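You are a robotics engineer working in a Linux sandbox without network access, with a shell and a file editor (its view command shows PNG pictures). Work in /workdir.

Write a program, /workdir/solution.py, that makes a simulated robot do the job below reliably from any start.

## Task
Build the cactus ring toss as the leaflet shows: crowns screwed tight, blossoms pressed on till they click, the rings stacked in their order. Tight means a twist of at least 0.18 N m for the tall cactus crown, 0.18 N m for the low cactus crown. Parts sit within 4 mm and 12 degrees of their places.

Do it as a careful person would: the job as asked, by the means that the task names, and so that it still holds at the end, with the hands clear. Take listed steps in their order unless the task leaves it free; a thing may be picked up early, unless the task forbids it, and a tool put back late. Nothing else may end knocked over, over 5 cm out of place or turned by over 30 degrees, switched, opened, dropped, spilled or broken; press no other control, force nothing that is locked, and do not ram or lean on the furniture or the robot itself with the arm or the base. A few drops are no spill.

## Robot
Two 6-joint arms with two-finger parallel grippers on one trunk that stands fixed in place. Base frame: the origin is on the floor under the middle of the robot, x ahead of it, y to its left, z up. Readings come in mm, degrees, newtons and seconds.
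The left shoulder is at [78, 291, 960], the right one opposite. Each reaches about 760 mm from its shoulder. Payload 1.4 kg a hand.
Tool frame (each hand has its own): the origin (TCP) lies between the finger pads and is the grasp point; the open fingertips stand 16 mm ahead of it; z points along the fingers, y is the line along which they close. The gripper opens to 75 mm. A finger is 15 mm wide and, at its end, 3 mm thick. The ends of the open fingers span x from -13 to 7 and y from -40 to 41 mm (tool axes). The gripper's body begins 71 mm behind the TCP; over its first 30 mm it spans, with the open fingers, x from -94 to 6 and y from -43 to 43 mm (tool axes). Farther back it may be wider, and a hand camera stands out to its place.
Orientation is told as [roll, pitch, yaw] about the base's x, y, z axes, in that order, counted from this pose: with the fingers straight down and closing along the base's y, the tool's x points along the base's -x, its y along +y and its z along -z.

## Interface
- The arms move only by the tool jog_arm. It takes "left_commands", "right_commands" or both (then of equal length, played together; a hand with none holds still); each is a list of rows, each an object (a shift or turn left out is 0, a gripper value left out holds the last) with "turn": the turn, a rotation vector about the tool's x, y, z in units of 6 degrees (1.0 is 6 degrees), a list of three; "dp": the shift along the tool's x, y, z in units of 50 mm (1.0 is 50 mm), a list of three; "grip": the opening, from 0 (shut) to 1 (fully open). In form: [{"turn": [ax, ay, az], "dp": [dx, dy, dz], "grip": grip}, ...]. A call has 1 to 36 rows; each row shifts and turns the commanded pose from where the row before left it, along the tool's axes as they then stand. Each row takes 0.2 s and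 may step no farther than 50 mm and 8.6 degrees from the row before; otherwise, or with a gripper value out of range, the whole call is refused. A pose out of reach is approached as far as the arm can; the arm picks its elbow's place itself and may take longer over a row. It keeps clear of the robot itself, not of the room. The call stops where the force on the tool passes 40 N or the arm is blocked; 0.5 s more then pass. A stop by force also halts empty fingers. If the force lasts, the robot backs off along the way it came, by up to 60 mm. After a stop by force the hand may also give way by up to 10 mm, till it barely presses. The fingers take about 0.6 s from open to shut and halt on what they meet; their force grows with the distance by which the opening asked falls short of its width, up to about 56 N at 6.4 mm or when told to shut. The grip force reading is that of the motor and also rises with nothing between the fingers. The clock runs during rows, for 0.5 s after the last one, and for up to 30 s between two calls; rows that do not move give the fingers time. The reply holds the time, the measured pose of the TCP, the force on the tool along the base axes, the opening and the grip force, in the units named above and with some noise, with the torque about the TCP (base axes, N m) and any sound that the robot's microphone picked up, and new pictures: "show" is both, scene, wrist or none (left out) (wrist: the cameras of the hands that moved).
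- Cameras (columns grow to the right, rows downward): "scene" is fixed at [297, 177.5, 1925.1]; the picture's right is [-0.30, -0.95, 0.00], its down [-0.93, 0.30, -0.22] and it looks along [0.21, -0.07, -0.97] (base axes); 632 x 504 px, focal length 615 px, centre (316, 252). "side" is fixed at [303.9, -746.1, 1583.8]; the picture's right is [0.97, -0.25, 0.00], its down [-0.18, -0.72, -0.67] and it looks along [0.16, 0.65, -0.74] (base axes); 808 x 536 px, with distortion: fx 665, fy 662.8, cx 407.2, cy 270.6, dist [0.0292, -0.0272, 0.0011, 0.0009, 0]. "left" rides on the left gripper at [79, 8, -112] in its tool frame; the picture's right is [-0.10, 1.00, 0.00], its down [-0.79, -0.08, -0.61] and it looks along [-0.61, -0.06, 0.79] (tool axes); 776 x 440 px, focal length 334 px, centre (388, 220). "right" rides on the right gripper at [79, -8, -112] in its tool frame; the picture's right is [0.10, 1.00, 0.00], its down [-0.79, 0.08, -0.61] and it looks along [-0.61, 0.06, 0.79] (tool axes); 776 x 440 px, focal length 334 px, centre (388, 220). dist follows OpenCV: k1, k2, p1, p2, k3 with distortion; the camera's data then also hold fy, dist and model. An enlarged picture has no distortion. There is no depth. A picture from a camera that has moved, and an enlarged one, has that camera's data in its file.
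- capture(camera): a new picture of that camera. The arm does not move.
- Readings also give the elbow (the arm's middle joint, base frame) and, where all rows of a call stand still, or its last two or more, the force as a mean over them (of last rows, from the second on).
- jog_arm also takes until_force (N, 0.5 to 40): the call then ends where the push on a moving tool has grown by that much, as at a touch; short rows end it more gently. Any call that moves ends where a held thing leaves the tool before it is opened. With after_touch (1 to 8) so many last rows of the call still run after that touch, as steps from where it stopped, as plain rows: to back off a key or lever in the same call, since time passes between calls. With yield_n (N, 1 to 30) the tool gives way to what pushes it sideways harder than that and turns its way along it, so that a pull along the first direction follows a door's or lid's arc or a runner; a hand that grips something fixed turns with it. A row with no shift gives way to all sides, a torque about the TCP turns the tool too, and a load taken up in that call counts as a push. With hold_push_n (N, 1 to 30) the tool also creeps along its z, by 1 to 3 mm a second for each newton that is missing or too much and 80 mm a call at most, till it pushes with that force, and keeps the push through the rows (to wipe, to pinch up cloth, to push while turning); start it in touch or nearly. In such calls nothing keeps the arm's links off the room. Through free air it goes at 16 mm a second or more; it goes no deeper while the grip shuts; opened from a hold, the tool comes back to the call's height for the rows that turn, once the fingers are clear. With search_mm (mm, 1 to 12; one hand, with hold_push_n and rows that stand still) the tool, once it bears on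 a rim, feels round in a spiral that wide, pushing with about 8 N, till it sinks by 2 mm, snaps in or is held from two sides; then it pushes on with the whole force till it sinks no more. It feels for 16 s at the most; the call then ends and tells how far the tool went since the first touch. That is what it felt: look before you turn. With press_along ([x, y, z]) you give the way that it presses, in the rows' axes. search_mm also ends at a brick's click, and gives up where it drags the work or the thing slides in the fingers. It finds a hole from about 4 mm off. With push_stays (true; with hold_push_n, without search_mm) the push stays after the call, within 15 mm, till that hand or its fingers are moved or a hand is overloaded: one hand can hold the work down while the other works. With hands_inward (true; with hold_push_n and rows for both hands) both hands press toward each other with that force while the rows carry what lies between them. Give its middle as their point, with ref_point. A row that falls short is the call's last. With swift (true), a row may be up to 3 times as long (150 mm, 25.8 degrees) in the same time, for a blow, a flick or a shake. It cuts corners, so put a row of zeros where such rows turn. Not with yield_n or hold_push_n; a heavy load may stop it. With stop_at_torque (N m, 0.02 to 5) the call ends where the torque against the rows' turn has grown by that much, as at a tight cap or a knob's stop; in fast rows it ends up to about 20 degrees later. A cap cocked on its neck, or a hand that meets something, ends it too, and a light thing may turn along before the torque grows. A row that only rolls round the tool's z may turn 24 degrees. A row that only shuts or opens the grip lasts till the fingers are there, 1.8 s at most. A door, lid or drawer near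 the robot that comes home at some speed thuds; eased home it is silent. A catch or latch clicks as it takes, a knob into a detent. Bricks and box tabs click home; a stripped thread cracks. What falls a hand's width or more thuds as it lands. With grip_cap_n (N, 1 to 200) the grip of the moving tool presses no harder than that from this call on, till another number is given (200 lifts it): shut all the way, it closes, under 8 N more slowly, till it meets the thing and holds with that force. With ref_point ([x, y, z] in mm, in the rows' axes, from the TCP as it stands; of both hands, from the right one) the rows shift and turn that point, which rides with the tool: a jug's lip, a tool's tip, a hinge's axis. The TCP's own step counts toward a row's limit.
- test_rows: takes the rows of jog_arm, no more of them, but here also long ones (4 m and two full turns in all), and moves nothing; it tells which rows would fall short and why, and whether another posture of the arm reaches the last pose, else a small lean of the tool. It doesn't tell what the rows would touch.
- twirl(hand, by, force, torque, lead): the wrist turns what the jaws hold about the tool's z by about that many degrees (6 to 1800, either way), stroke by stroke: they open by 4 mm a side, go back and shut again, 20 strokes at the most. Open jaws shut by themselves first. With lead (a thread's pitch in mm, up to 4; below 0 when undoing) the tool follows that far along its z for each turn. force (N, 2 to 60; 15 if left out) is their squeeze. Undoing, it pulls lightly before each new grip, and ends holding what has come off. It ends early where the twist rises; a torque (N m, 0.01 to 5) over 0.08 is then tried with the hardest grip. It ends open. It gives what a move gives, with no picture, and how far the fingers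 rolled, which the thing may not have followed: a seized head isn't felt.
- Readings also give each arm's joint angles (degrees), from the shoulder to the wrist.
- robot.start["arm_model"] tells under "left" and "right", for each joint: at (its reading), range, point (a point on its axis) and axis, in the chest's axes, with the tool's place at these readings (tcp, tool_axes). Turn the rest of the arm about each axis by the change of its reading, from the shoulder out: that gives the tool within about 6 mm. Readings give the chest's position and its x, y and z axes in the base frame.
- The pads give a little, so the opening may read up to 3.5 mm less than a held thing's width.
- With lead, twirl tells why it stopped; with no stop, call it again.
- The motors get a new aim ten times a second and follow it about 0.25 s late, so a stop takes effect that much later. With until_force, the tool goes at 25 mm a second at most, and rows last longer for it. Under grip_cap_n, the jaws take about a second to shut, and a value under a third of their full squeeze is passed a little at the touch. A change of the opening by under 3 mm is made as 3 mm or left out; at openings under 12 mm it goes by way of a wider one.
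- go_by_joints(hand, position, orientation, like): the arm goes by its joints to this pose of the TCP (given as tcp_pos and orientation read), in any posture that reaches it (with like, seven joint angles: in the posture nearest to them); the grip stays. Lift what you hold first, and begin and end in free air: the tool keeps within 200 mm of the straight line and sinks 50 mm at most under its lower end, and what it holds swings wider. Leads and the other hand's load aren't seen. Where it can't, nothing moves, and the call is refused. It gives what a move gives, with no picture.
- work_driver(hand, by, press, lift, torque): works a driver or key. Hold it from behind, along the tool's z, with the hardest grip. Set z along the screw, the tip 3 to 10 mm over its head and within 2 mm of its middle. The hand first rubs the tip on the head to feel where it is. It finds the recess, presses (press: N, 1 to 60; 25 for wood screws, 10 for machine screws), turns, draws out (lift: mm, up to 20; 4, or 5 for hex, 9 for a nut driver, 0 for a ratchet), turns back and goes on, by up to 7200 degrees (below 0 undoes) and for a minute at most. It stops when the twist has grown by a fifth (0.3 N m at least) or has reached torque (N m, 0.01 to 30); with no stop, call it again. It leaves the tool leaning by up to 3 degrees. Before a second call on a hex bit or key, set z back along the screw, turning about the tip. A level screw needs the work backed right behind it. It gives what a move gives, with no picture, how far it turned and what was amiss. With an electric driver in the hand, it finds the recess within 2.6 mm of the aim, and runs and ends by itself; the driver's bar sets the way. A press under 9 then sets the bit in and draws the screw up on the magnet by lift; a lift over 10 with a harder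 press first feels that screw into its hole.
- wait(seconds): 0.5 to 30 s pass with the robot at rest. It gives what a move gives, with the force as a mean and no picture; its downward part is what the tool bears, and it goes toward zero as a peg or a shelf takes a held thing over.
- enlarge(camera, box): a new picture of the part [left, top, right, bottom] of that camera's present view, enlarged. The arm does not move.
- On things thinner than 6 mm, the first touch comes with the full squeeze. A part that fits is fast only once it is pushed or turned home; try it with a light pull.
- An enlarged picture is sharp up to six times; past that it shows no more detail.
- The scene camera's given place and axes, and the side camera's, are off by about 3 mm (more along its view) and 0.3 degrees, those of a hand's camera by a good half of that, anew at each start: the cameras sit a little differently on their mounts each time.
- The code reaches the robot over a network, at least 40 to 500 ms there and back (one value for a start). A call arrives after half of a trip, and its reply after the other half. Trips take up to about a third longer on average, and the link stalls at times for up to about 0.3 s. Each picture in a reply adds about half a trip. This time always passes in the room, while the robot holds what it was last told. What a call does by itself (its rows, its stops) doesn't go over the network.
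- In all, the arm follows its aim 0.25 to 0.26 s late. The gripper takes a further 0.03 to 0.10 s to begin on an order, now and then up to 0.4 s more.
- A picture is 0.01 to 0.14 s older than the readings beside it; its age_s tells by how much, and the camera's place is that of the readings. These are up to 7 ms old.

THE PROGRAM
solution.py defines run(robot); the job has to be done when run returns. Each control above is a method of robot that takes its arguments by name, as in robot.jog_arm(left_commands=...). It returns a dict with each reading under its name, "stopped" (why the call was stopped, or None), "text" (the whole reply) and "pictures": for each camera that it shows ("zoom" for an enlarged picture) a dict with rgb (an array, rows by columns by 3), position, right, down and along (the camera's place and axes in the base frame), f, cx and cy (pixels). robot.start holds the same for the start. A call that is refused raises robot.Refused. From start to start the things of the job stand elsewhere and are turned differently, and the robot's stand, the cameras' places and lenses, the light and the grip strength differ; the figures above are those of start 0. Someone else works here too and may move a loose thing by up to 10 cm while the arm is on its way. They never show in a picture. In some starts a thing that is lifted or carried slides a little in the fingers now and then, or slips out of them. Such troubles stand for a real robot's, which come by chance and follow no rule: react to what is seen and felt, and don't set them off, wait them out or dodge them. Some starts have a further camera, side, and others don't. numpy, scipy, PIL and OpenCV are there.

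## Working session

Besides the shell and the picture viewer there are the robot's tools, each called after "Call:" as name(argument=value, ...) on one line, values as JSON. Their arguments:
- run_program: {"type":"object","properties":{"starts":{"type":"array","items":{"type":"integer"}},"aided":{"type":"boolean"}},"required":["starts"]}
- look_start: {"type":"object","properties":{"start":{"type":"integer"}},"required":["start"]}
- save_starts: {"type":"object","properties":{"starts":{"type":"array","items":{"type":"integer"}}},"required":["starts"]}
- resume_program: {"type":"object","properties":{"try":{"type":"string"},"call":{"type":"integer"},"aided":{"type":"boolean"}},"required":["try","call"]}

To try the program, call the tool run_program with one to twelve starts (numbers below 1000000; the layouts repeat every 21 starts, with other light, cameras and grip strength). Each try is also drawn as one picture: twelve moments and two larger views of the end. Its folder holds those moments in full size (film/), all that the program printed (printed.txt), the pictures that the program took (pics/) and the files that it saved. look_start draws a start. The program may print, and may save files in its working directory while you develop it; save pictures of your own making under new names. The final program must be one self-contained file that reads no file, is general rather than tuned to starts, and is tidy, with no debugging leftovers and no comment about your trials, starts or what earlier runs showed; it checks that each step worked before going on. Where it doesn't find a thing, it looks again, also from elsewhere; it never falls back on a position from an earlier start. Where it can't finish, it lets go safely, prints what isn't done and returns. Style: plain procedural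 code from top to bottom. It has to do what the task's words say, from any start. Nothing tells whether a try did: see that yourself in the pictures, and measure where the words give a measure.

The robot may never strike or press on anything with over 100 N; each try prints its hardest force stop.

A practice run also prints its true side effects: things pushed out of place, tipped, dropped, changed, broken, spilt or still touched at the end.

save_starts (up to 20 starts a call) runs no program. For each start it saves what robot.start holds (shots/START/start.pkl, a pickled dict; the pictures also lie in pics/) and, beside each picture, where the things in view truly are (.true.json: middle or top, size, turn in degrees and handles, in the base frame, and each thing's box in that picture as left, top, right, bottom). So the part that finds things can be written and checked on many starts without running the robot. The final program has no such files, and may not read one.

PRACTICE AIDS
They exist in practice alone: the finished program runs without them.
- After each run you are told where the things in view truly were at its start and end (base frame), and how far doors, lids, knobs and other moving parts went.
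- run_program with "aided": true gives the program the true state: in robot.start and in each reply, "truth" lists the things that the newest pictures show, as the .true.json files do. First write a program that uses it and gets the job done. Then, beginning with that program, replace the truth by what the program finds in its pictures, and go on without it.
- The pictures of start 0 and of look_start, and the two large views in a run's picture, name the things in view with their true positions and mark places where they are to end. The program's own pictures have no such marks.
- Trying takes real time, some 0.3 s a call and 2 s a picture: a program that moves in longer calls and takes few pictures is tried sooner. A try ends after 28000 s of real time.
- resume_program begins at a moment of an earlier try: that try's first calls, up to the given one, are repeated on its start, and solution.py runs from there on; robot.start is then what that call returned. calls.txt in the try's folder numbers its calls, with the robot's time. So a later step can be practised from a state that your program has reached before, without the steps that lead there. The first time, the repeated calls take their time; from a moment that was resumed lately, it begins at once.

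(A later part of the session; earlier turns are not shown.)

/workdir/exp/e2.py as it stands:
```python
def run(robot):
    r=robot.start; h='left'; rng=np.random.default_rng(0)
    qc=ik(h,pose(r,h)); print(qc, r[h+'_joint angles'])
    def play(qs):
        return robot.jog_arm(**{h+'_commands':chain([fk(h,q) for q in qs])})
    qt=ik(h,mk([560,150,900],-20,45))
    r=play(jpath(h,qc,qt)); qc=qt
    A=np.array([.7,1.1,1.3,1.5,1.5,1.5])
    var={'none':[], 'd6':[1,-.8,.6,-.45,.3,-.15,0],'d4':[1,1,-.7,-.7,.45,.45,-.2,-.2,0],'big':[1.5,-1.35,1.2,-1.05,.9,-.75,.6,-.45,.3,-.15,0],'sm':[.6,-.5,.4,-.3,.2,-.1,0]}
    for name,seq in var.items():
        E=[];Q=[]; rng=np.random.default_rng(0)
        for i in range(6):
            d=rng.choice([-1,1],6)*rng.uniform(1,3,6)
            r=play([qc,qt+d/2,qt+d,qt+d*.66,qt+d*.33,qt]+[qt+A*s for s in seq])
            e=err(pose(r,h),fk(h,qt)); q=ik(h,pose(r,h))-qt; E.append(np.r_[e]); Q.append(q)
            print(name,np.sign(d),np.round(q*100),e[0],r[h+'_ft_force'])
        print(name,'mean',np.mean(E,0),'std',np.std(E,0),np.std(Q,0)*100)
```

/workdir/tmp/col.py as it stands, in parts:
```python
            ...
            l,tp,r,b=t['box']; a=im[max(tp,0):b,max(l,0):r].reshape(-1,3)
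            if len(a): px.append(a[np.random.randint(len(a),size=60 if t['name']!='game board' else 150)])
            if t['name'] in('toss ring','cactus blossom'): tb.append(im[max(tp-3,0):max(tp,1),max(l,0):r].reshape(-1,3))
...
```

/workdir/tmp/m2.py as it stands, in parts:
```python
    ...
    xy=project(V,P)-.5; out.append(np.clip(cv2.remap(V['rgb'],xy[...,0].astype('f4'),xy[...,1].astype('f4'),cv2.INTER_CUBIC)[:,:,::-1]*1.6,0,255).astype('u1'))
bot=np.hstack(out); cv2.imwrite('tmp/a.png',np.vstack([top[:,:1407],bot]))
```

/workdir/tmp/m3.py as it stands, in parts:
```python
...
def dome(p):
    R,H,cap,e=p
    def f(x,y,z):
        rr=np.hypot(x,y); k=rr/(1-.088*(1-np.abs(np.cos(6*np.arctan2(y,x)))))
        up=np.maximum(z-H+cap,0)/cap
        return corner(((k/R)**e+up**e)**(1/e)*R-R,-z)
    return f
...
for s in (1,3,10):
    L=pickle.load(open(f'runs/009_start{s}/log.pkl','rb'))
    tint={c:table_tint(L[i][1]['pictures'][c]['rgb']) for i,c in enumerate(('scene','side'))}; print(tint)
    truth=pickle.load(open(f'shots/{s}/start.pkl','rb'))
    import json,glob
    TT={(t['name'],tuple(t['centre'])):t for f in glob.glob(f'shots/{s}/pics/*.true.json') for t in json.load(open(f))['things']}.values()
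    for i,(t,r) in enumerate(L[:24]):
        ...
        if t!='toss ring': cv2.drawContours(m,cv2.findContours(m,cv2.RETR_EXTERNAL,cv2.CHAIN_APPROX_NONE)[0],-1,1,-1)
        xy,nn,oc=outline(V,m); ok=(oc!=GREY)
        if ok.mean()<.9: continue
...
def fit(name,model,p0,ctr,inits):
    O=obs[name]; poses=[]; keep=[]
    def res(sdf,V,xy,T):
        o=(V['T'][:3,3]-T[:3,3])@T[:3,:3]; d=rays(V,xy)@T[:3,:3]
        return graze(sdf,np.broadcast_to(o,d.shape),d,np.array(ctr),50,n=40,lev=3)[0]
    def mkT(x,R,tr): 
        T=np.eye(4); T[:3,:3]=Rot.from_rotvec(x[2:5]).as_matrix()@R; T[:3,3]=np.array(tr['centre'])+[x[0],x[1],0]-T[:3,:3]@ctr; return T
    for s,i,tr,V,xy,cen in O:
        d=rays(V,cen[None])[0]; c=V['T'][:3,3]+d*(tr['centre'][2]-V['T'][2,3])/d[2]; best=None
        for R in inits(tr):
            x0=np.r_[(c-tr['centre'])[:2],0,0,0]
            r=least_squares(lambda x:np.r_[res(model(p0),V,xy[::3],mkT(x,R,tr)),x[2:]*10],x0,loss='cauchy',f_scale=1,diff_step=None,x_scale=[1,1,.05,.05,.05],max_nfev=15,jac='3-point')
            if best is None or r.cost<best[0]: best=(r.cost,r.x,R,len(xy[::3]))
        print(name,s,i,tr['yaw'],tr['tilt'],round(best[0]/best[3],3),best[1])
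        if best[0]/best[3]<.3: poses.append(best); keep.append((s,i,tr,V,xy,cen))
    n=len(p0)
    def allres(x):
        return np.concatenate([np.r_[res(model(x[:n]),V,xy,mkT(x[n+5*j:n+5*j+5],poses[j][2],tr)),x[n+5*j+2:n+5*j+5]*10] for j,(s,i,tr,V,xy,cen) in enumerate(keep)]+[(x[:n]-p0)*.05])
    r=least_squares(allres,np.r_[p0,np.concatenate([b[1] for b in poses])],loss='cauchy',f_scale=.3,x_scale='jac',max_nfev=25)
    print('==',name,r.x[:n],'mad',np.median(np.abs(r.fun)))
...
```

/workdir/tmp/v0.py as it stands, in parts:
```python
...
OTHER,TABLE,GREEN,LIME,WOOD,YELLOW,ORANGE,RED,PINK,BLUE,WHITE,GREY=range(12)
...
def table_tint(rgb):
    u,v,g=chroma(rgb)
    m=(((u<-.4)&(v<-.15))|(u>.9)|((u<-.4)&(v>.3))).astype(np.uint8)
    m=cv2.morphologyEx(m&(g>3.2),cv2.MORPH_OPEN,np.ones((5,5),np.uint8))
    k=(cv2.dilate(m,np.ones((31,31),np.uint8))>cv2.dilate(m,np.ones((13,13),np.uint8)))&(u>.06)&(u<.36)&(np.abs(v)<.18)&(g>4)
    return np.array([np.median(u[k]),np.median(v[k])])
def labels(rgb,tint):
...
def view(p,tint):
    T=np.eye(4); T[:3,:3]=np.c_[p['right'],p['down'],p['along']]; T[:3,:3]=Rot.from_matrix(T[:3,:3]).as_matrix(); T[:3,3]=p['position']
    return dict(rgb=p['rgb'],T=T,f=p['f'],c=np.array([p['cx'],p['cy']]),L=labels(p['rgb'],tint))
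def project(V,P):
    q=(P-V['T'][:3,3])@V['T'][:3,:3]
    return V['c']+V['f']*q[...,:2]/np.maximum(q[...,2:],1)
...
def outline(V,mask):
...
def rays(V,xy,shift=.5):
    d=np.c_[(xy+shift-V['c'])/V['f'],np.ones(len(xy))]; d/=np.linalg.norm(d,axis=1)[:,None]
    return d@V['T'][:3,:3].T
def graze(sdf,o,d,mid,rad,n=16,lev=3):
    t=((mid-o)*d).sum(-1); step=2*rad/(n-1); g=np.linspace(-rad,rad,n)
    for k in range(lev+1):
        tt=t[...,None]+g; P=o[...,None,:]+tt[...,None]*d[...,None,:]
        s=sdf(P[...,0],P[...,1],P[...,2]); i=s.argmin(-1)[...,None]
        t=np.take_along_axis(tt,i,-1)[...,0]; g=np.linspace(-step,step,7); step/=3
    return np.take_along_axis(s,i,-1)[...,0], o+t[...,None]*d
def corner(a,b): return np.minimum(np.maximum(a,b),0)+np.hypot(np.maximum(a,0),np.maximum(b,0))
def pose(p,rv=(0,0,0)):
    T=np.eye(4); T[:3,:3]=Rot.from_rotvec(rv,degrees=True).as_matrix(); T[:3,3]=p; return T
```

```bash
cd /workdir; sed -i "s/ok=(oc!=GREY)/ok=(oc>=0)/; s/if best\[0\]\/best\[3\]<.3/if best[0]\/best[3]<.25/" tmp/m3.py; time python3 tmp/m3.py
```

```text
{'scene': array([0.13, 0.  ], dtype=float32), 'side': array([ 0.2 , -0.05], dtype=float32)}
{'scene': array([0.11, 0.  ], dtype=float32), 'side': array([ 0.18, -0.06], dtype=float32)}
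{'scene': array([ 0.22, -0.06], dtype=float32), 'side': array([0.11, 0.03], dtype=float32)}
long trunk piece 1 4 58.0 0 0.159 [ 2.53  2.96  0.14 -0.08  0.03]
long trunk piece 3 4 102.0 0 0.11 [-4.85  4.43  0.07  0.14  0.19]
long trunk piece 10 4 89.0 0 0.115 [-13.09  -2.7   -0.04   0.19   0.02]
long trunk piece 10 5 89.0 0 0.255 [-2.84 -1.56 -0.11 -0.02  0.02]
== long trunk piece [16.72 40.15  0.09] mad 0.1666720462184692
short trunk piece 1 8 122.0 0 0.039 [ 1.78  2.33  0.05 -0.1  -0.  ]
short trunk piece 3 8 -152.0 0 0.052 [-3.2   2.21 -0.04  0.18  0.01]
short trunk piece 3 9 -152.0 0 0.729 [-0.75 -0.37  0.03  0.03  0.  ]
short trunk piece 10 8 91.0 0 0.132 [-11.4    1.26   0.12   0.21   0.02]
== short trunk piece [16.68 22.45  0.09] mad 0.13843039206178176
barrel cactus 1 14 -156.0 0 0.094 [ 2.61  3.57  0.13 -0.05 -0.02]
barrel cactus 3 14 -114.0 0 0.181 [-5.93  5.05  0.05  0.13 -0.  ]
barrel cactus 10 14 159.0 0 0.276 [-9.23  1.86  0.11  0.04 -0.02]
barrel cactus 10 15 159.0 0 0.32 [-1.47 -1.51 -0.02  0.01 -0.04]
== barrel cactus [18.8  62.53 18.52  2.96] mad 0.20421231627020653
toss ring 1 16 -36.0 0 0.011 [ 0.83  1.45 -0.01  0.06  0.  ]
toss ring 3 16 -17.0 0 0.023 [-2.51 -0.71  0.01 -0.01  0.  ]
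toss ring 3 17 -17.0 0 0.038 [-0.16 -3.3  -0.   -0.   -0.  ]
toss ring 10 16 -171.0 0 0.041 [-10.8   -3.74   0.02  -0.02   0.  ]
toss ring 10 17 -171.0 0 0.042 [-3.36 -2.37  0.    0.    0.  ]
== toss ring [28.83 20.9  10.79  2.66] mad 0.07974170361848598
cactus blossom 1 20 121.0 0 0.034 [ 1.74  1.98 -0.03  0.02  0.02]
cactus blossom 3 20 -129.0 0 0.064 [-3.65  1.76  0.01 -0.06  0.12]
cactus blossom 10 20 -103.0 0 0.067 [-10.36  -0.91  -0.04   0.     0.02]
== cactus blossom [12.92 10.    0.13] mad 0.0829263717454277
tall cactus crown 1 18 -63.0 90 0.059 [ 3.08  2.85 -0.    0.05 -0.03]
tall cactus crown 3 18 -36.0 90 0.12 [-2.96  0.97  0.   -0.   -0.04]
tall cactus crown 10 18 84.0 90 0.092 [-12.98  -2.08   0.07   0.21  -0.09]
tall cactus crown 10 19 84.0 90 0.196 [-3.84 -1.38 -0.04  0.02 -0.06]
== tall cactus crown [16.84 57.45 21.99  3.07] mad 0.09684738010651728
low cactus crown 1 22 -15.0 90 0.101 [ 0.96  0.67 -0.11  0.05 -0.  ]
low cactus crown 3 22 -18.0 90 0.081 [-3.18  1.79 -0.12  0.02  0.03]
low cactus crown 10 22 -104.0 90 0.06 [-13.33  -1.86   0.02  -0.03   0.03]
== low cactus crown [16.87 33.89 20.46  2.9 ] mad 0.06483754906883732
cactus arm 1 6 -30.0 90 0.205 [ 1.98  1.18  0.01  0.02 -0.01]
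cactus arm 1 7 -30.0 90 0.292 [-1.82 -4.52 -0.07  0.01  0.02]
cactus arm 1 10 -67.0 12 0.185 [ 1.66  0.8   0.04 -0.09  0.01]
cactus arm 1 11 -67.0 12 0.329 [-0.36 -2.05 -0.06 -0.03  0.  ]
cactus arm 1 12 -82.0 90 0.226 [ 2.28  1.31 -0.01 -0.11 -0.02]
cactus arm 1 13 -82.0 90 0.762 [ 6.01 -0.75 -0.07  0.15  0.21]
cactus arm 3 6 71.0 90 0.309 [-1.31  6.65  0.11  0.03 -0.01]
cactus arm 3 10 49.0 90 0.162 [-4.31  5.91  0.04  0.01 -0.03]
cactus arm 3 11 49.0 90 0.212 [-0.5  -0.93 -0.02  0.04 -0.01]
cactus arm 3 13 -67.0 90 0.65 [-0.13 -0.85  0.05  0.01  0.01]
cactus arm 10 7 77.0 90 0.249 [-1.62 -1.06  0.03 -0.04  0.06]
cactus arm 10 10 -90.0 2 0.602 [-8.85 -0.59  0.01  0.11 -0.04]
cactus arm 10 12 -19.0 90 0.225 [-8.09  1.62  0.12  0.02 -0.05]
== cactus arm [24.48  9.88 11.97 47.82 17.43 61.37  9.94] mad 0.10926307904838772
real	1m28.383s
user	1m34.053s
sys	0m0.527s
```

```bash
cd /workdir
cat >> tmp/v0.py <<'E'
def lobed(x,y,R,n=6,dep=.088):
    return np.hypot(x,y)-R*(1-dep*(1-np.abs(np.cos(n*np.arctan2(y,x)))))
def s_trunk(H): return lambda x,y,z: corner(np.hypot(x,y)-16.5,np.abs(z-H/2)-H/2)
def s_dome(R,H,cap): return lambda x,y,z: corner(np.cbrt((np.hypot(x,y)/R)**3+(np.maximum(z-H+cap,0)/cap)**3)*R-R,-z)
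def s_ring(x,y,z): return corner(np.abs(np.hypot(x,y)-25)-1.2,np.abs(z-5.5)-2.7)-2.8
def s_bloom(x,y,z): return corner(np.hypot(x,y)-12.3,np.abs(z-5)-5)
def s_board(p):
    L,W,rc,H,xt,xm,xp,w,ht,hm,rp,hp=p
    def f(x,y,z):
        a=corner(corner(np.abs(x)-L+rc,np.abs(y)-W+rc)-rc,np.abs(z-H/2)-H/2)
        ay=np.abs(y)-w
        t=np.maximum(np.maximum(np.abs(x-xt)-w,ay),np.maximum(z-ht,5-z))
        m=np.maximum(np.maximum(np.abs(x-xm)-w,ay),np.maximum(z-hm,5-z))
        g=np.maximum(np.hypot(x-xp,y)-rp,np.maximum(z-hp,5-z))
        return np.minimum(np.minimum(a,g),np.minimum(t,m))
    return f
def grad(sdf,P):
    g=np.stack([sdf(*(P+e).T)-sdf(*(P-e).T) for e in np.eye(3)*.3],1)
    return g
E
cat > tmp/c1.py <<'E'
import sys; sys.path.insert(0,'tmp')
from v0 import *
import pickle, json, glob, time
BP=np.array([180,62,45,24,-110,20,130,6,136,90,4,42.])
def things(s,V0):
    TT={(t['name'],tuple(t['centre'])):t for f in glob.glob(f'shots/{s}/pics/*.true.json') for t in json.load(open(f))['things']}.values()
    out=[]
    for t in TT:
        T=pose([*t['centre'][:2],720],[0,0,t['yaw']]); n=t['name']
        if n=='game board': out.append([WOOD,s_board(BP),T,[0,0,40],200,'board'])
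        if 'trunk' in n: H=t['size'][2]; out.append([GREEN,s_trunk(H),T,[0,0,H/2],28,n])
        if 'barrel' in n: out.append([LIME,s_dome(18.5,64,18.5),T,[0,0,32],38,n])
        if 'ring' in n:
            P=T[:3,3]+np.array([[25*np.cos(a),25*np.sin(a),8] for a in np.arange(12)*.52]); best=(0,0)
            for dx in range(-8,9,2):
              for dy in range(-8,9,2):
                xy=np.clip(project(V0,P).astype(int)+[dx,dy],0,[631,503]); c=np.bincount(V0['L'][xy[:,1],xy[:,0]],minlength=12)
                for k in (RED,ORANGE,BLUE): best=max(best,(c[k],k))
            if best[0]>8: out.append([best[1],s_ring,T,[0,0,5.5],30,n])
    return out
def fingers(V,h):
    m=np.zeros(V['L'].shape,np.uint8)
    pts={'left':[(300,176),(140,345),(215,440),(600,440),(680,345),(478,162),(492,330),(400,334),(400,378),(314,378),(312,180)],
         'right':[(298,160),(104,338),(175,440),(560,440),(630,345),(468,176),(458,376),(382,376),(382,330),(290,325),(304,165)]}[h]
    cv2.fillPoly(m,[np.array(pts)],1); return cv2.dilate(m,np.ones((15,15),np.uint8))
def edges(V,block):
    E={}
    for c in (WOOD,GREEN,LIME,RED,ORANGE,BLUE):
        xy,n,oc=outline(V,V['L']==c); i=xy.astype(int); k=block[np.clip(i[:,1],0,439),np.clip(i[:,0],0,775)]==0
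        E[c]=(xy[k][::3],n[k][::3])
    return E
def coarse(V,objs,block):
    pts=[];cl=[]
    for c,sdf,T,mid,rad,nm in objs:
        P=np.random.default_rng(0).uniform(-rad,rad,(6000,3))+mid; P=P[sdf(*P.T)<0][:150 if nm=='board' else 20]
        pts.append(P@T[:3,:3].T+T[:3,3]); cl+=[c]*len(P)
    P=np.vstack(pts); cl=np.array(cl)
    M=np.stack([cv2.GaussianBlur((V['L']==c).astype('f4'),(0,0),5) for c in range(12)]); M[:,block>0]=.3
    best=None
    for rv in np.stack(np.meshgrid(np.arange(-9,9.1,1.5),np.arange(-9,9.1,1.5),np.arange(-6,7,3.)),-1).reshape(-1,3):
        T=V['T']@pose([0,0,0],rv); xy=project({**V,'T':T},P).astype(int); k=(xy>=0).all(1)&(xy<[776,440]).all(1)
        sc=(M[cl[k],xy[k,1],xy[k,0]]-.3).sum()
        if best is None or sc>best[0]: best=(sc,T)
    V['T']=best[1]
def residuals(V,E,objs,gate):
    R=[];J=[];K=[];o=V['T'][:3,3]
    for j,(c,sdf,T,mid,rad,nm) in enumerate(objs):
        xy,n=E[c]; d=rays(V,xy); cw=T[:3,:3]@mid+T[:3,3]
        k=(np.linalg.norm(np.cross(cw-o,d),axis=1)<rad+gate)&(d@(cw-o)>0)
        if k.sum()<5: continue
        d=d[k]; nw=np.c_[n[k],np.zeros(k.sum())]@V['T'][:3,:3].T; dl=d@T[:3,:3]
        s,P=graze(sdf,np.broadcast_to((o-T[:3,3])@T[:3,:3],dl.shape),dl,np.array(mid),rad,n=24)
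        g=grad(sdf,P)@T[:3,:3].T; g-=d*(g*d).sum(1)[:,None]; g/=np.linalg.norm(g,axis=1)[:,None]+1e-9
        Pw=P@T[:3,:3].T+T[:3,3]; dist=np.linalg.norm(Pw-o,axis=1); ok=((g*nw).sum(1)>.5)&(np.abs(s)<gate)
        sc=V['f']/dist
        R.append((s*sc)[ok]); J.append((np.c_[g,np.cross(Pw-o,g)*np.pi/180]*sc[:,None])[ok]); K.append(np.c_[np.full(ok.sum(),j),xy[k][ok]])
    return np.concatenate(R),np.vstack(J),np.vstack(K)
def refine(V,E,objs,scales=(12,8,8,5,5,3,3,2,1.5,1,1,1)):
    for sc in scales:
        r,J,K=residuals(V,E,objs,25); w=1/(1+(r/sc)**2)**2
        H=J.T@(J*w[:,None]); x=-np.linalg.solve(H+np.diag([.05]*3+[1]*3)*sc,J.T@(w*r))
        V['T']=V['T'].copy(); V['T'][:3,:3]=Rot.from_rotvec(x[3:],degrees=True).as_matrix()@V['T'][:3,:3]; V['T'][:3,3]+=x[:3]
    return r,w,H,K
if __name__=='__main__':
  out=[];ims=[]
  for s in (1,3,10):
    L=pickle.load(open(f'runs/009_start{s}/log.pkl','rb'))
    p=L[0][1]['pictures']['scene']; objs=things(s,view(p,table_tint(p['rgb'])))
    for h in('left','right'):
        RR=[r for t,r in L if t==h]; tint=np.nanmedian([table_tint(r['pictures'][h]['rgb']) for r in RR],0)
        for r in RR:
            V=view(r['pictures'][h],tint); T0=V['T'].copy(); block=fingers(V,h); E=edges(V,block)
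            coarse(V,objs,block); res,w,H,K=refine(V,E,objs)
            D=np.linalg.inv(T0)@V['T']; sd=np.sqrt(np.diag(np.linalg.inv(H)))
            print(s,h,np.array(r[h+'_joint angles'])[[0,1,3,4,5,6]].round(),'dp',V['T'][:3,3]-T0[:3,3],'dr',Rot.from_matrix(V['T'][:3,:3]@T0[:3,:3].T).as_rotvec(degrees=True),'in',int((abs(res)<1).sum()),len(res),'sd %.1f %.2f'%(sd[:3].max(),sd[3:].max()))
            out.append(dict(s=s,h=h,r={k:v for k,v in r.items() if k not in('pictures','truth')},T0=T0,T=V['T'],H=H,n=(abs(res)<1).sum(),E=E,f=V['f'],c=V['c'],objs=[(o[0],o[2],o[5]) for o in objs]))
            im=V['rgb'][:,:,::-1].copy()
            for (j,x,y),e in zip(K,res): cv2.circle(im,(int(x),int(y)),1,(0,255,0) if abs(e)<1 else (0,0,255) if e>0 else (255,0,0),-1)
            ims.append(im)
  pickle.dump(out,open('tmp/cams.pkl','wb'))
  cv2.imwrite('tmp/a.png',np.vstack([np.hstack(ims[k:k+2]) for k in (0,2,30)]))
E
time python3 tmp/c1.py | head -30
```

```text
1 left [ 31.   9. 117.  26. 105.   8.] dp [-0.44  5.73 -1.87] dr [-1.17  1.01 -1.62] in 369 576 sd 0.5 0.08
1 left [10. 54. 48. 82. 62. 65.] dp [-2.56  9.43  4.26] dr [-2.98 -1.42 -0.13] in 240 307 sd 1.2 0.19
1 left [48. 21. 87. 54. 99. 36.] dp [-0.62  4.21 -4.71] dr [-0.92  1.43 -1.16] in 402 542 sd 0.6 0.11
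1 left [16. 29. 84. 38. 79. 18.] dp [17.42 14.06  1.95] dr [-2.6   2.29 -2.26] in 197 254 sd 0.8 0.16
1 left [36. 29. 72. 64. 91.  7.] dp [-1.66  5.48 -6.13] dr [-1.88  0.77 -0.81] in 372 480 sd 0.8 0.13
1 left [ 14.  38.  68.  58.  66. -35.] dp [ 3.41  7.1  -2.78] dr [-2.43  0.   -1.05] in 301 398 sd 0.6 0.08
1 left [ -6.  28.  69.  73.  68. -42.] dp [-1.59  2.5  -1.66] dr [-2.45 -1.37 -0.53] in 262 318 sd 1.3 0.17
1 left [39. 25. 76. 62. 92. -4.] dp [ 0.7   5.62 -0.46] dr [-1.38  1.63 -0.89] in 325 409 sd 0.8 0.11
1 left [ 14.  29.  73.  73.  81. -42.] dp [ 0.46  3.69 -4.03] dr [-2.57  0.19 -0.32] in 243 334 sd 0.8 0.12
1 left [ 11.  -5. 113.  51.  70.  -3.] dp [-3.37  1.44 -2.36] dr [-2.01 -0.86 -1.24] in 342 416 sd 1.0 0.12
1 left [  3.  19.  99.  46.  61. -34.] dp [ 0.11  3.33 -1.66] dr [-2.38 -1.09 -0.99] in 279 433 sd 0.7 0.09
1 left [ 12.   8. 115.  28.  76. -11.] dp [1.35 9.27 0.92] dr [-1.83 -0.07 -1.55] in 344 527 sd 0.6 0.08
1 left [ 27.  23.  94.  36.  91. -12.] dp [1.91 8.84 0.89] dr [-1.42  1.15 -1.16] in 367 506 sd 0.7 0.10
1 left [ -7.   0. 117.  45.  68. -84.] dp [ 1.54  2.82 -3.09] dr [-2.43 -1.11 -1.12] in 249 338 sd 0.8 0.10
1 right [ 24.  14. 101.  46.  83.  18.] dp [-1.43 -9.51  4.3 ] dr [1.62 1.73 0.7 ] in 505 582 sd 0.5 0.08
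1 right [ 54.  49.  44.  83. 108.  61.] dp [ 0.23 -7.7   3.18] dr [0.02 2.95 0.16] in 390 495 sd 0.6 0.10
1 right [30. 42. 59. 57. 85.  8.] dp [-7.24 -5.77  2.55] dr [0.53 1.17 0.22] in 218 259 sd 1.4 0.19
1 right [ 57.  19. 101.  46. 117.  88.] dp [-4.39 -7.38  1.14] dr [-0.46  2.85  0.81] in 350 509 sd 0.7 0.10
1 right [ 29.  46.  46.  81.  77. 105.] dp [ -4.3  -11.53   8.52] dr [2.14 1.22 0.73] in 210 258 sd 2.2 0.33
1 right [ 28.  14. 103.  40.  84.   1.] dp [ 0.18 -7.88  5.32] dr [0.98 2.25 1.  ] in 288 395 sd 0.7 0.11
1 right [29. 12. 96. 44. 85. 29.] dp [ -5.12 -15.69  -1.33] dr [1.56 1.16 1.54] in 339 423 sd 0.9 0.14
1 right [ 61.  40.  49.  83. 116.  95.] dp [-2.33 -4.58 -2.23] dr [-0.75  2.69  0.04] in 332 444 sd 0.9 0.13
1 right [ 44.  39.  70.  55. 101.  24.] dp [-7.51  0.21 -3.1 ] dr [-0.54  1.17 -0.28] in 248 324 sd 1.0 0.15
1 right [ 17.  41.  47.  70.  82. -46.] dp [ 0.78 -7.    1.61] dr [1.59 1.53 0.85] in 244 275 sd 1.2 0.17
1 right [ 50.  39.  71.  58. 103.  74.] dp [-0.14 -8.88  1.48] dr [0.04 2.58 0.47] in 368 518 sd 0.5 0.10
1 right [ 11.  -1. 106.  57.  79. -11.] dp [-1.43 -5.78  3.11] dr [2.22 1.28 0.68] in 471 499 sd 0.7 0.09
1 right [ 25.  14.  90.  64.  82. -49.] dp [ 3.05 -7.78  2.53] dr [1.52 2.12 0.32] in 291 362 sd 1.2 0.18
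1 right [39. 37. 58. 72. 90. -7.] dp [-4.91 -6.77 -0.58] dr [ 0.69  1.32 -0.02] in 237 297 sd 0.9 0.14
3 left [ 29.  13. 112.  26. 104.   7.] dp [-1.12  1.66  2.45] dr [1.04 1.55 1.38] in 338 515 sd 0.6 0.09
3 left [15. 40. 66. 44. 78. 16.] dp [24.29  5.45  3.94] dr [ 0.19  5.19 -0.15] in 220 270 sd 1.0 0.19Exception ignored on flushing sys.stdout:
BrokenPipeError: [Errno 32] Broken pipe

real	0m36.461s
user	0m35.440s
sys	0m1.686s
```

View /workdir/tmp/a.png

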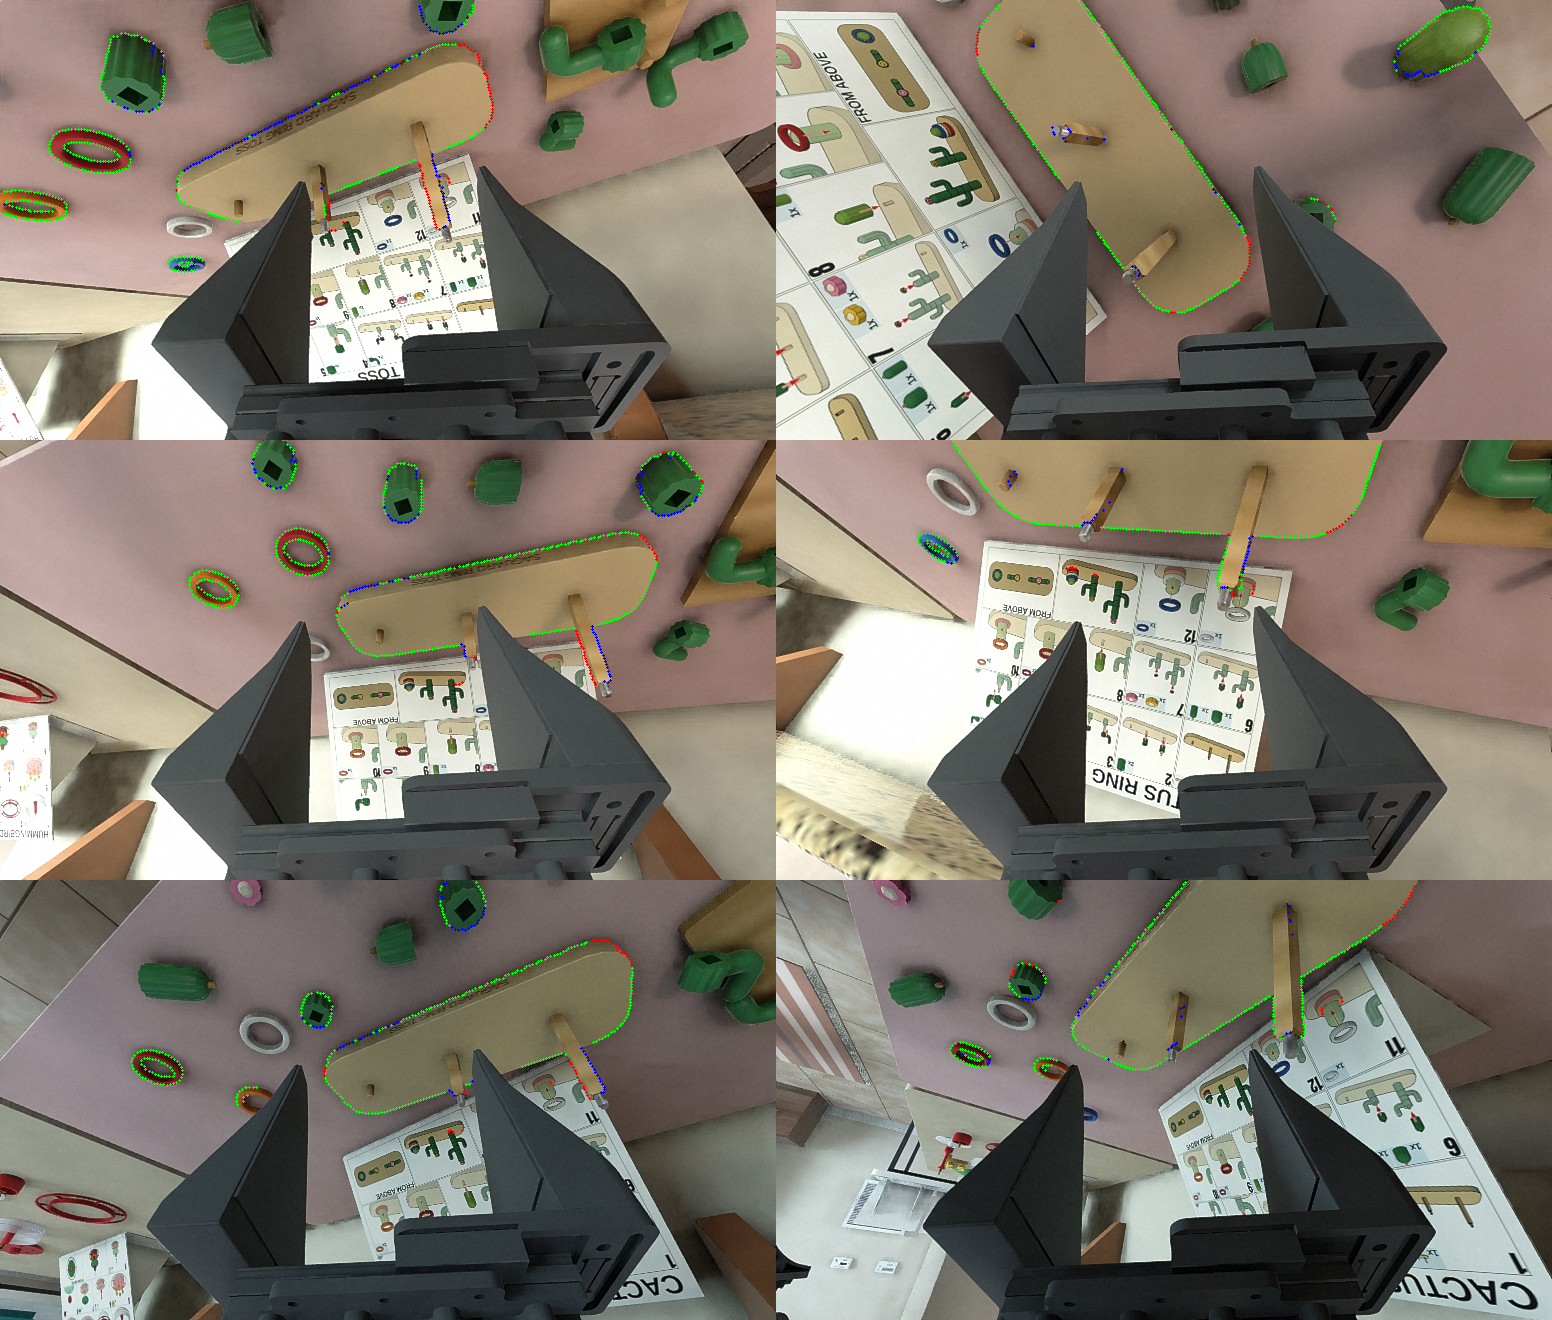

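```bash
cd /workdir; python3 tmp/c1.py > /dev/null; cat > tmp/c2.py <<'E'
import sys; sys.path.insert(0,'tmp')
from v0 import *
from c1 import *
C=pickle.load(open('tmp/cams.pkl','rb'))
def mkobj(c,T,nm,BP):
    if nm=='board': return [c,s_board(BP),T,[0,0,40],200,nm]
    if 'trunk' in nm: H=40 if 'long' in nm else 22; return [c,s_trunk(H),T,[0,0,H/2],28,nm]
    if 'barrel' in nm: return [c,s_dome(18.5,64,18.5),T,[0,0,32],38,nm]
    return [c,s_ring,T,[0,0,5.5],30,nm]
OB={c['s']:[list(o) for o in c['objs']] for c in C}; OB0={s:[o[1].copy() for o in OB[s]] for s in OB}
off={};n=13
for s in OB: off[s]=n; n+=3*len(OB[s])
n0=n; n+=6*len(C); BP=BP.copy(); BP[2]=42; BP[4]=-107; bias=0
for it,sc in enumerate((3,3,2,2,1.5,1,1,.7,.7,.7)):
    H=np.zeros((n,n)); b=np.zeros(n); tot=[]
    for ci,V in enumerate(C):
        o=V['T'][:3,3]; V['H']=np.zeros((6,6)); V['n']=0
        for j,(c,T,nm) in enumerate(OB[V['s']]):
            c,sdf,T,mid,rad,nm=mkobj(c,T,nm,BP)
            xy,nn=V['E'][c]; d=rays(V,xy); cw=T[:3,:3]@mid+T[:3,3]
            k=(np.linalg.norm(np.cross(cw-o,d),axis=1)<rad+10)&(d@(cw-o)>0)
            if k.sum()<5: continue
            d=d[k]; nw=np.c_[nn[k],np.zeros(k.sum())]@V['T'][:3,:3].T; dl=d@T[:3,:3]
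            s,P=graze(sdf,np.broadcast_to((o-T[:3,3])@T[:3,:3],dl.shape),dl,np.array(mid),rad,n=32,lev=4)
            g=grad(sdf,P)@T[:3,:3].T; g-=d*(g*d).sum(1)[:,None]; g/=np.linalg.norm(g,axis=1)[:,None]+1e-9
            Pw=P@T[:3,:3].T+T[:3,3]; k=V['f']/np.linalg.norm(Pw-o,axis=1); r=s*k-bias
            w=((g*nw).sum(1)>.7)/(1+(r/sc)**2)**2; tot.append(r[np.abs(r)<3]); V['n']+=(np.abs(r)<1).sum()
            Js=np.zeros((len(r),13)); Js[:,12]=-1/k
            if nm=='board':
                for i in range(12): e=np.eye(12)[i]*.3; Js[:,i]=(graze(s_board(BP+e),P,dl,P,3,n=7,lev=2)[0]-graze(s_board(BP-e),P,dl,P,3,n=7,lev=2)[0])/.6
            J=np.c_[Js,-g[:,:2],-np.cross(Pw-T[:3,3],g)[:,2]*np.pi/180,g,np.cross(Pw-o,g)*np.pi/180]*k[:,None]
            idx=np.r_[np.arange(13),off[V['s']]+3*j+np.arange(3),n0+6*ci+np.arange(6)]
            h=J.T@(J*w[:,None]); H[np.ix_(idx,idx)]+=h; b[idx]+=J.T@(w*r); V['H']+=h[-6:,-6:]
    H[np.arange(n),np.arange(n)]+=.05
    H[0,0]+=1e5; H[1,1]+=1e5
    for s in OB:
        for j,o in enumerate(OB[s]):
            i=off[s]+3*j; H[i,i]+=10; H[i+1,i+1]+=10; H[i+2,i+2]+=10; b[i:i+2]+=10*(o[1][:2,3]-OB0[s][j][:2,3])
    x=-np.linalg.solve(H,b); BP+=x[:12]; bias+=x[12]
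    for s in OB:
        for j,o in enumerate(OB[s]):
            i=off[s]+3*j; o[1]=o[1].copy(); o[1][:2,3]+=x[i:i+2]; o[1][:3,:3]=Rot.from_euler('z',x[i+2],degrees=True).as_matrix()@o[1][:3,:3]
    for ci,V in enumerate(C):
        y=x[n0+6*ci:][:6]; V['T']=V['T'].copy(); V['T'][:3,:3]=Rot.from_rotvec(y[3:],degrees=True).as_matrix()@V['T'][:3,:3]; V['T'][:3,3]+=y[:3]
    print(BP,bias,np.median(np.abs(np.concatenate(tot))))
print(np.sqrt(np.diag(np.linalg.inv(H)))[:13])
pickle.dump(C,open('tmp/cams2.pkl','wb'))
E
time python3 tmp/c2.py
```

```text
[ 180.     62.     39.85   22.52 -105.9    17.86  130.46    6.42  133.85   85.94    6.08   45.74] -0.3661669351979467 0.4339330707175334
[ 180.     62.     39.57   22.36 -105.67   15.76  128.95    6.46  133.32   84.5     4.96   44.41] -0.3910125430695497 0.2346673677924997
[ 180.01   61.99   39.56   22.23 -105.63   15.1   127.99    6.46  133.22   84.28    5.2    43.81] -0.37842169659040825 0.2015043458253355
[ 180.01   61.99   39.55   22.19 -105.61   14.95  127.      6.45  133.23   84.23    6.35   43.51] -0.37705036679001747 0.19002579645808182
[ 180.01   61.99   39.58   22.12 -105.61   14.94  125.71    6.44  133.27   84.3     7.6    43.65] -0.36811699965610606 0.18790021545415664
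[ 180.01   61.99   39.65   22.06 -105.59   14.94  125.01    6.42  133.31   84.38    8.06   43.74] -0.35752754947444737 0.18443557237112007
[ 180.01   61.99   39.69   22.04 -105.58   14.94  123.75    6.42  133.33   84.46    8.79   43.96] -0.35406595628680826 0.18057006206498372
[ 180.01   61.99   39.77   21.98 -105.55   14.95  123.07    6.41  133.33   84.6     9.35   43.95] -0.3473452327020623 0.1783150833208989
[ 180.01   61.99   39.82   21.96 -105.54   14.95  122.41    6.4   133.36   84.74   10.01   43.9 ] -0.3442285299026494 0.1754177809044918
[ 180.01   61.98   39.83   21.95 -105.53   14.95  121.79    6.4   133.37   84.88   10.65   43.85] -0.34241679959155774 0.17346425259289333
[0.   0.   0.14 0.1  0.08 0.13 3.74 0.03 0.19 0.31 3.19 1.99 0.01]
real	0m42.052s
user	0m42.175s
sys	0m0.187s
```

```bash
cd /workdir && ls && ls src exp tmp runs && cat src/devlib.py
```

```text
exp
pics
runs
shots
solution.py
src
start0
tmp
exp:
e1.py
e2.py
e3.py

runs:
002_start1
003_start1
004_start16
004_start9
005_start14
005_start15
005_start19
005_start2
005_start5
005_start8
006_start1
007_start1
008_start1
008_start10
008_start3
009_start1
009_start10
009_start3

src:
devlib.py

tmp:
004_start16.png
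004_start9.png
a.png
b.png
c1.py
c2.py
cams.pkl
cams2.pkl
col.py
kin.py
m1.py
m2.py
m3.py
odd.png
reach.py
sheet.py
sheet0.png
sheet1.png
sheet2.png
sheet2.py
sheet3.png
sheet_side.png
v0.py
import numpy as np, cv2, pickle, time
from scipy.spatial.transform import Rotation as Rot
np.set_printoptions(precision=1, suppress=True, linewidth=200)
R0=np.diag([-1.,1,-1])
def pose(r,h):
    T=np.eye(4); T[:3,:3]=Rot.from_euler('xyz',r[h+'_orientation'],degrees=True).as_matrix()@R0; T[:3,3]=r[h+'_tcp_pos']; return T
def mk(p,yaw=0,tilt=0,roll=0):
    T=np.eye(4); T[:3,:3]=Rot.from_euler('ZYZ',[yaw,-tilt,roll],degrees=True).as_matrix()@R0; T[:3,3]=p; return T
def rows(A,B,v=30,w=7,grip=None,n=None):
    rv=Rot.from_matrix(A[:3,:3].T@B[:3,:3]).as_rotvec(degrees=True); d=B[:3,3]-A[:3,3]
    n=n or max(1,int(np.ceil(max(np.linalg.norm(d)/v,np.linalg.norm(rv)/w))))
    out=[]; R=A[:3,:3]
    for i in range(n):
        row={'dp':list(map(float,R.T@d/n/50)),'turn':list(map(float,rv/n/6))}
        if grip is not None: row['grip']=grip
        out.append(row); R=R@Rot.from_rotvec(rv/n,degrees=True).as_matrix()
    return out
def err(T,B):
    return T[:3,3]-B[:3,3], Rot.from_matrix(T[:3,:3]@B[:3,:3].T).as_rotvec(degrees=True)
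SH={'left':np.array([60.,300,960]),'right':np.array([60.,-300,960])}
def fk(h,q):
    az,a,e,p,b,r=np.radians(q)
    u=np.array([np.cos(az),np.sin(az),0]); k=np.array([0,0,1.])
    d=lambda t:np.sin(t)*u+np.cos(t)*k
    W=SH[h]+20*u+264*d(a)+252.24*d(a+e-np.radians(13.76))+74*d(a+e+p)
    R=(Rot.from_euler('ZYX',[az,a+e+p,b])*Rot.from_euler('Z',r)).as_matrix()
    T=np.eye(4); T[:3,:3]=R; T[:3,3]=W+R@[44,0,166.3]; return T
def ik(h,T):
    R=T[:3,:3]; W=T[:3,3]-R@[44,0,166.3]-SH[h]
    az=np.arctan2(W[1],W[0]); M=Rot.from_euler('Z',-az).as_matrix()@R
    b=-np.arcsin(M[1,2]); s=np.arctan2(M[0,2],M[2,2])%(2*np.pi); r=np.arctan2(M[1,0],M[1,1])
    x=np.hypot(W[0],W[1])-20-74*np.sin(s); z=W[2]-74*np.cos(s); D=np.hypot(x,z)
    g=np.arccos(np.clip((D*D-264**2-252.24**2)/(2*264*252.24),-1,1))
    a=np.arctan2(x,z)-np.arctan2(252.24*np.sin(g),264+252.24*np.cos(g)); e=g+np.radians(13.76)
    return np.degrees([az,a,e,s-a-e,b,r])
def chain(Ts):
    out=[]
    for A,B in zip(Ts,Ts[1:]): out+=rows(A,B,n=1)
    return out
def jpath(h,q0,q1,w=6,v=40):
    n=max(1,int(np.ceil(np.abs(q1-q0).max()/w)))
    while True:
        Ts=[fk(h,q0+(q1-q0)*i/n) for i in range(n+1)]
        ok=all(np.linalg.norm(err(A,B)[0])<v and np.linalg.norm(err(A,B)[1])<8.3 for A,B in zip(Ts,Ts[1:]))
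        if ok: return [q0+(q1-q0)*i/n for i in range(n+1)]
        n+=1
```

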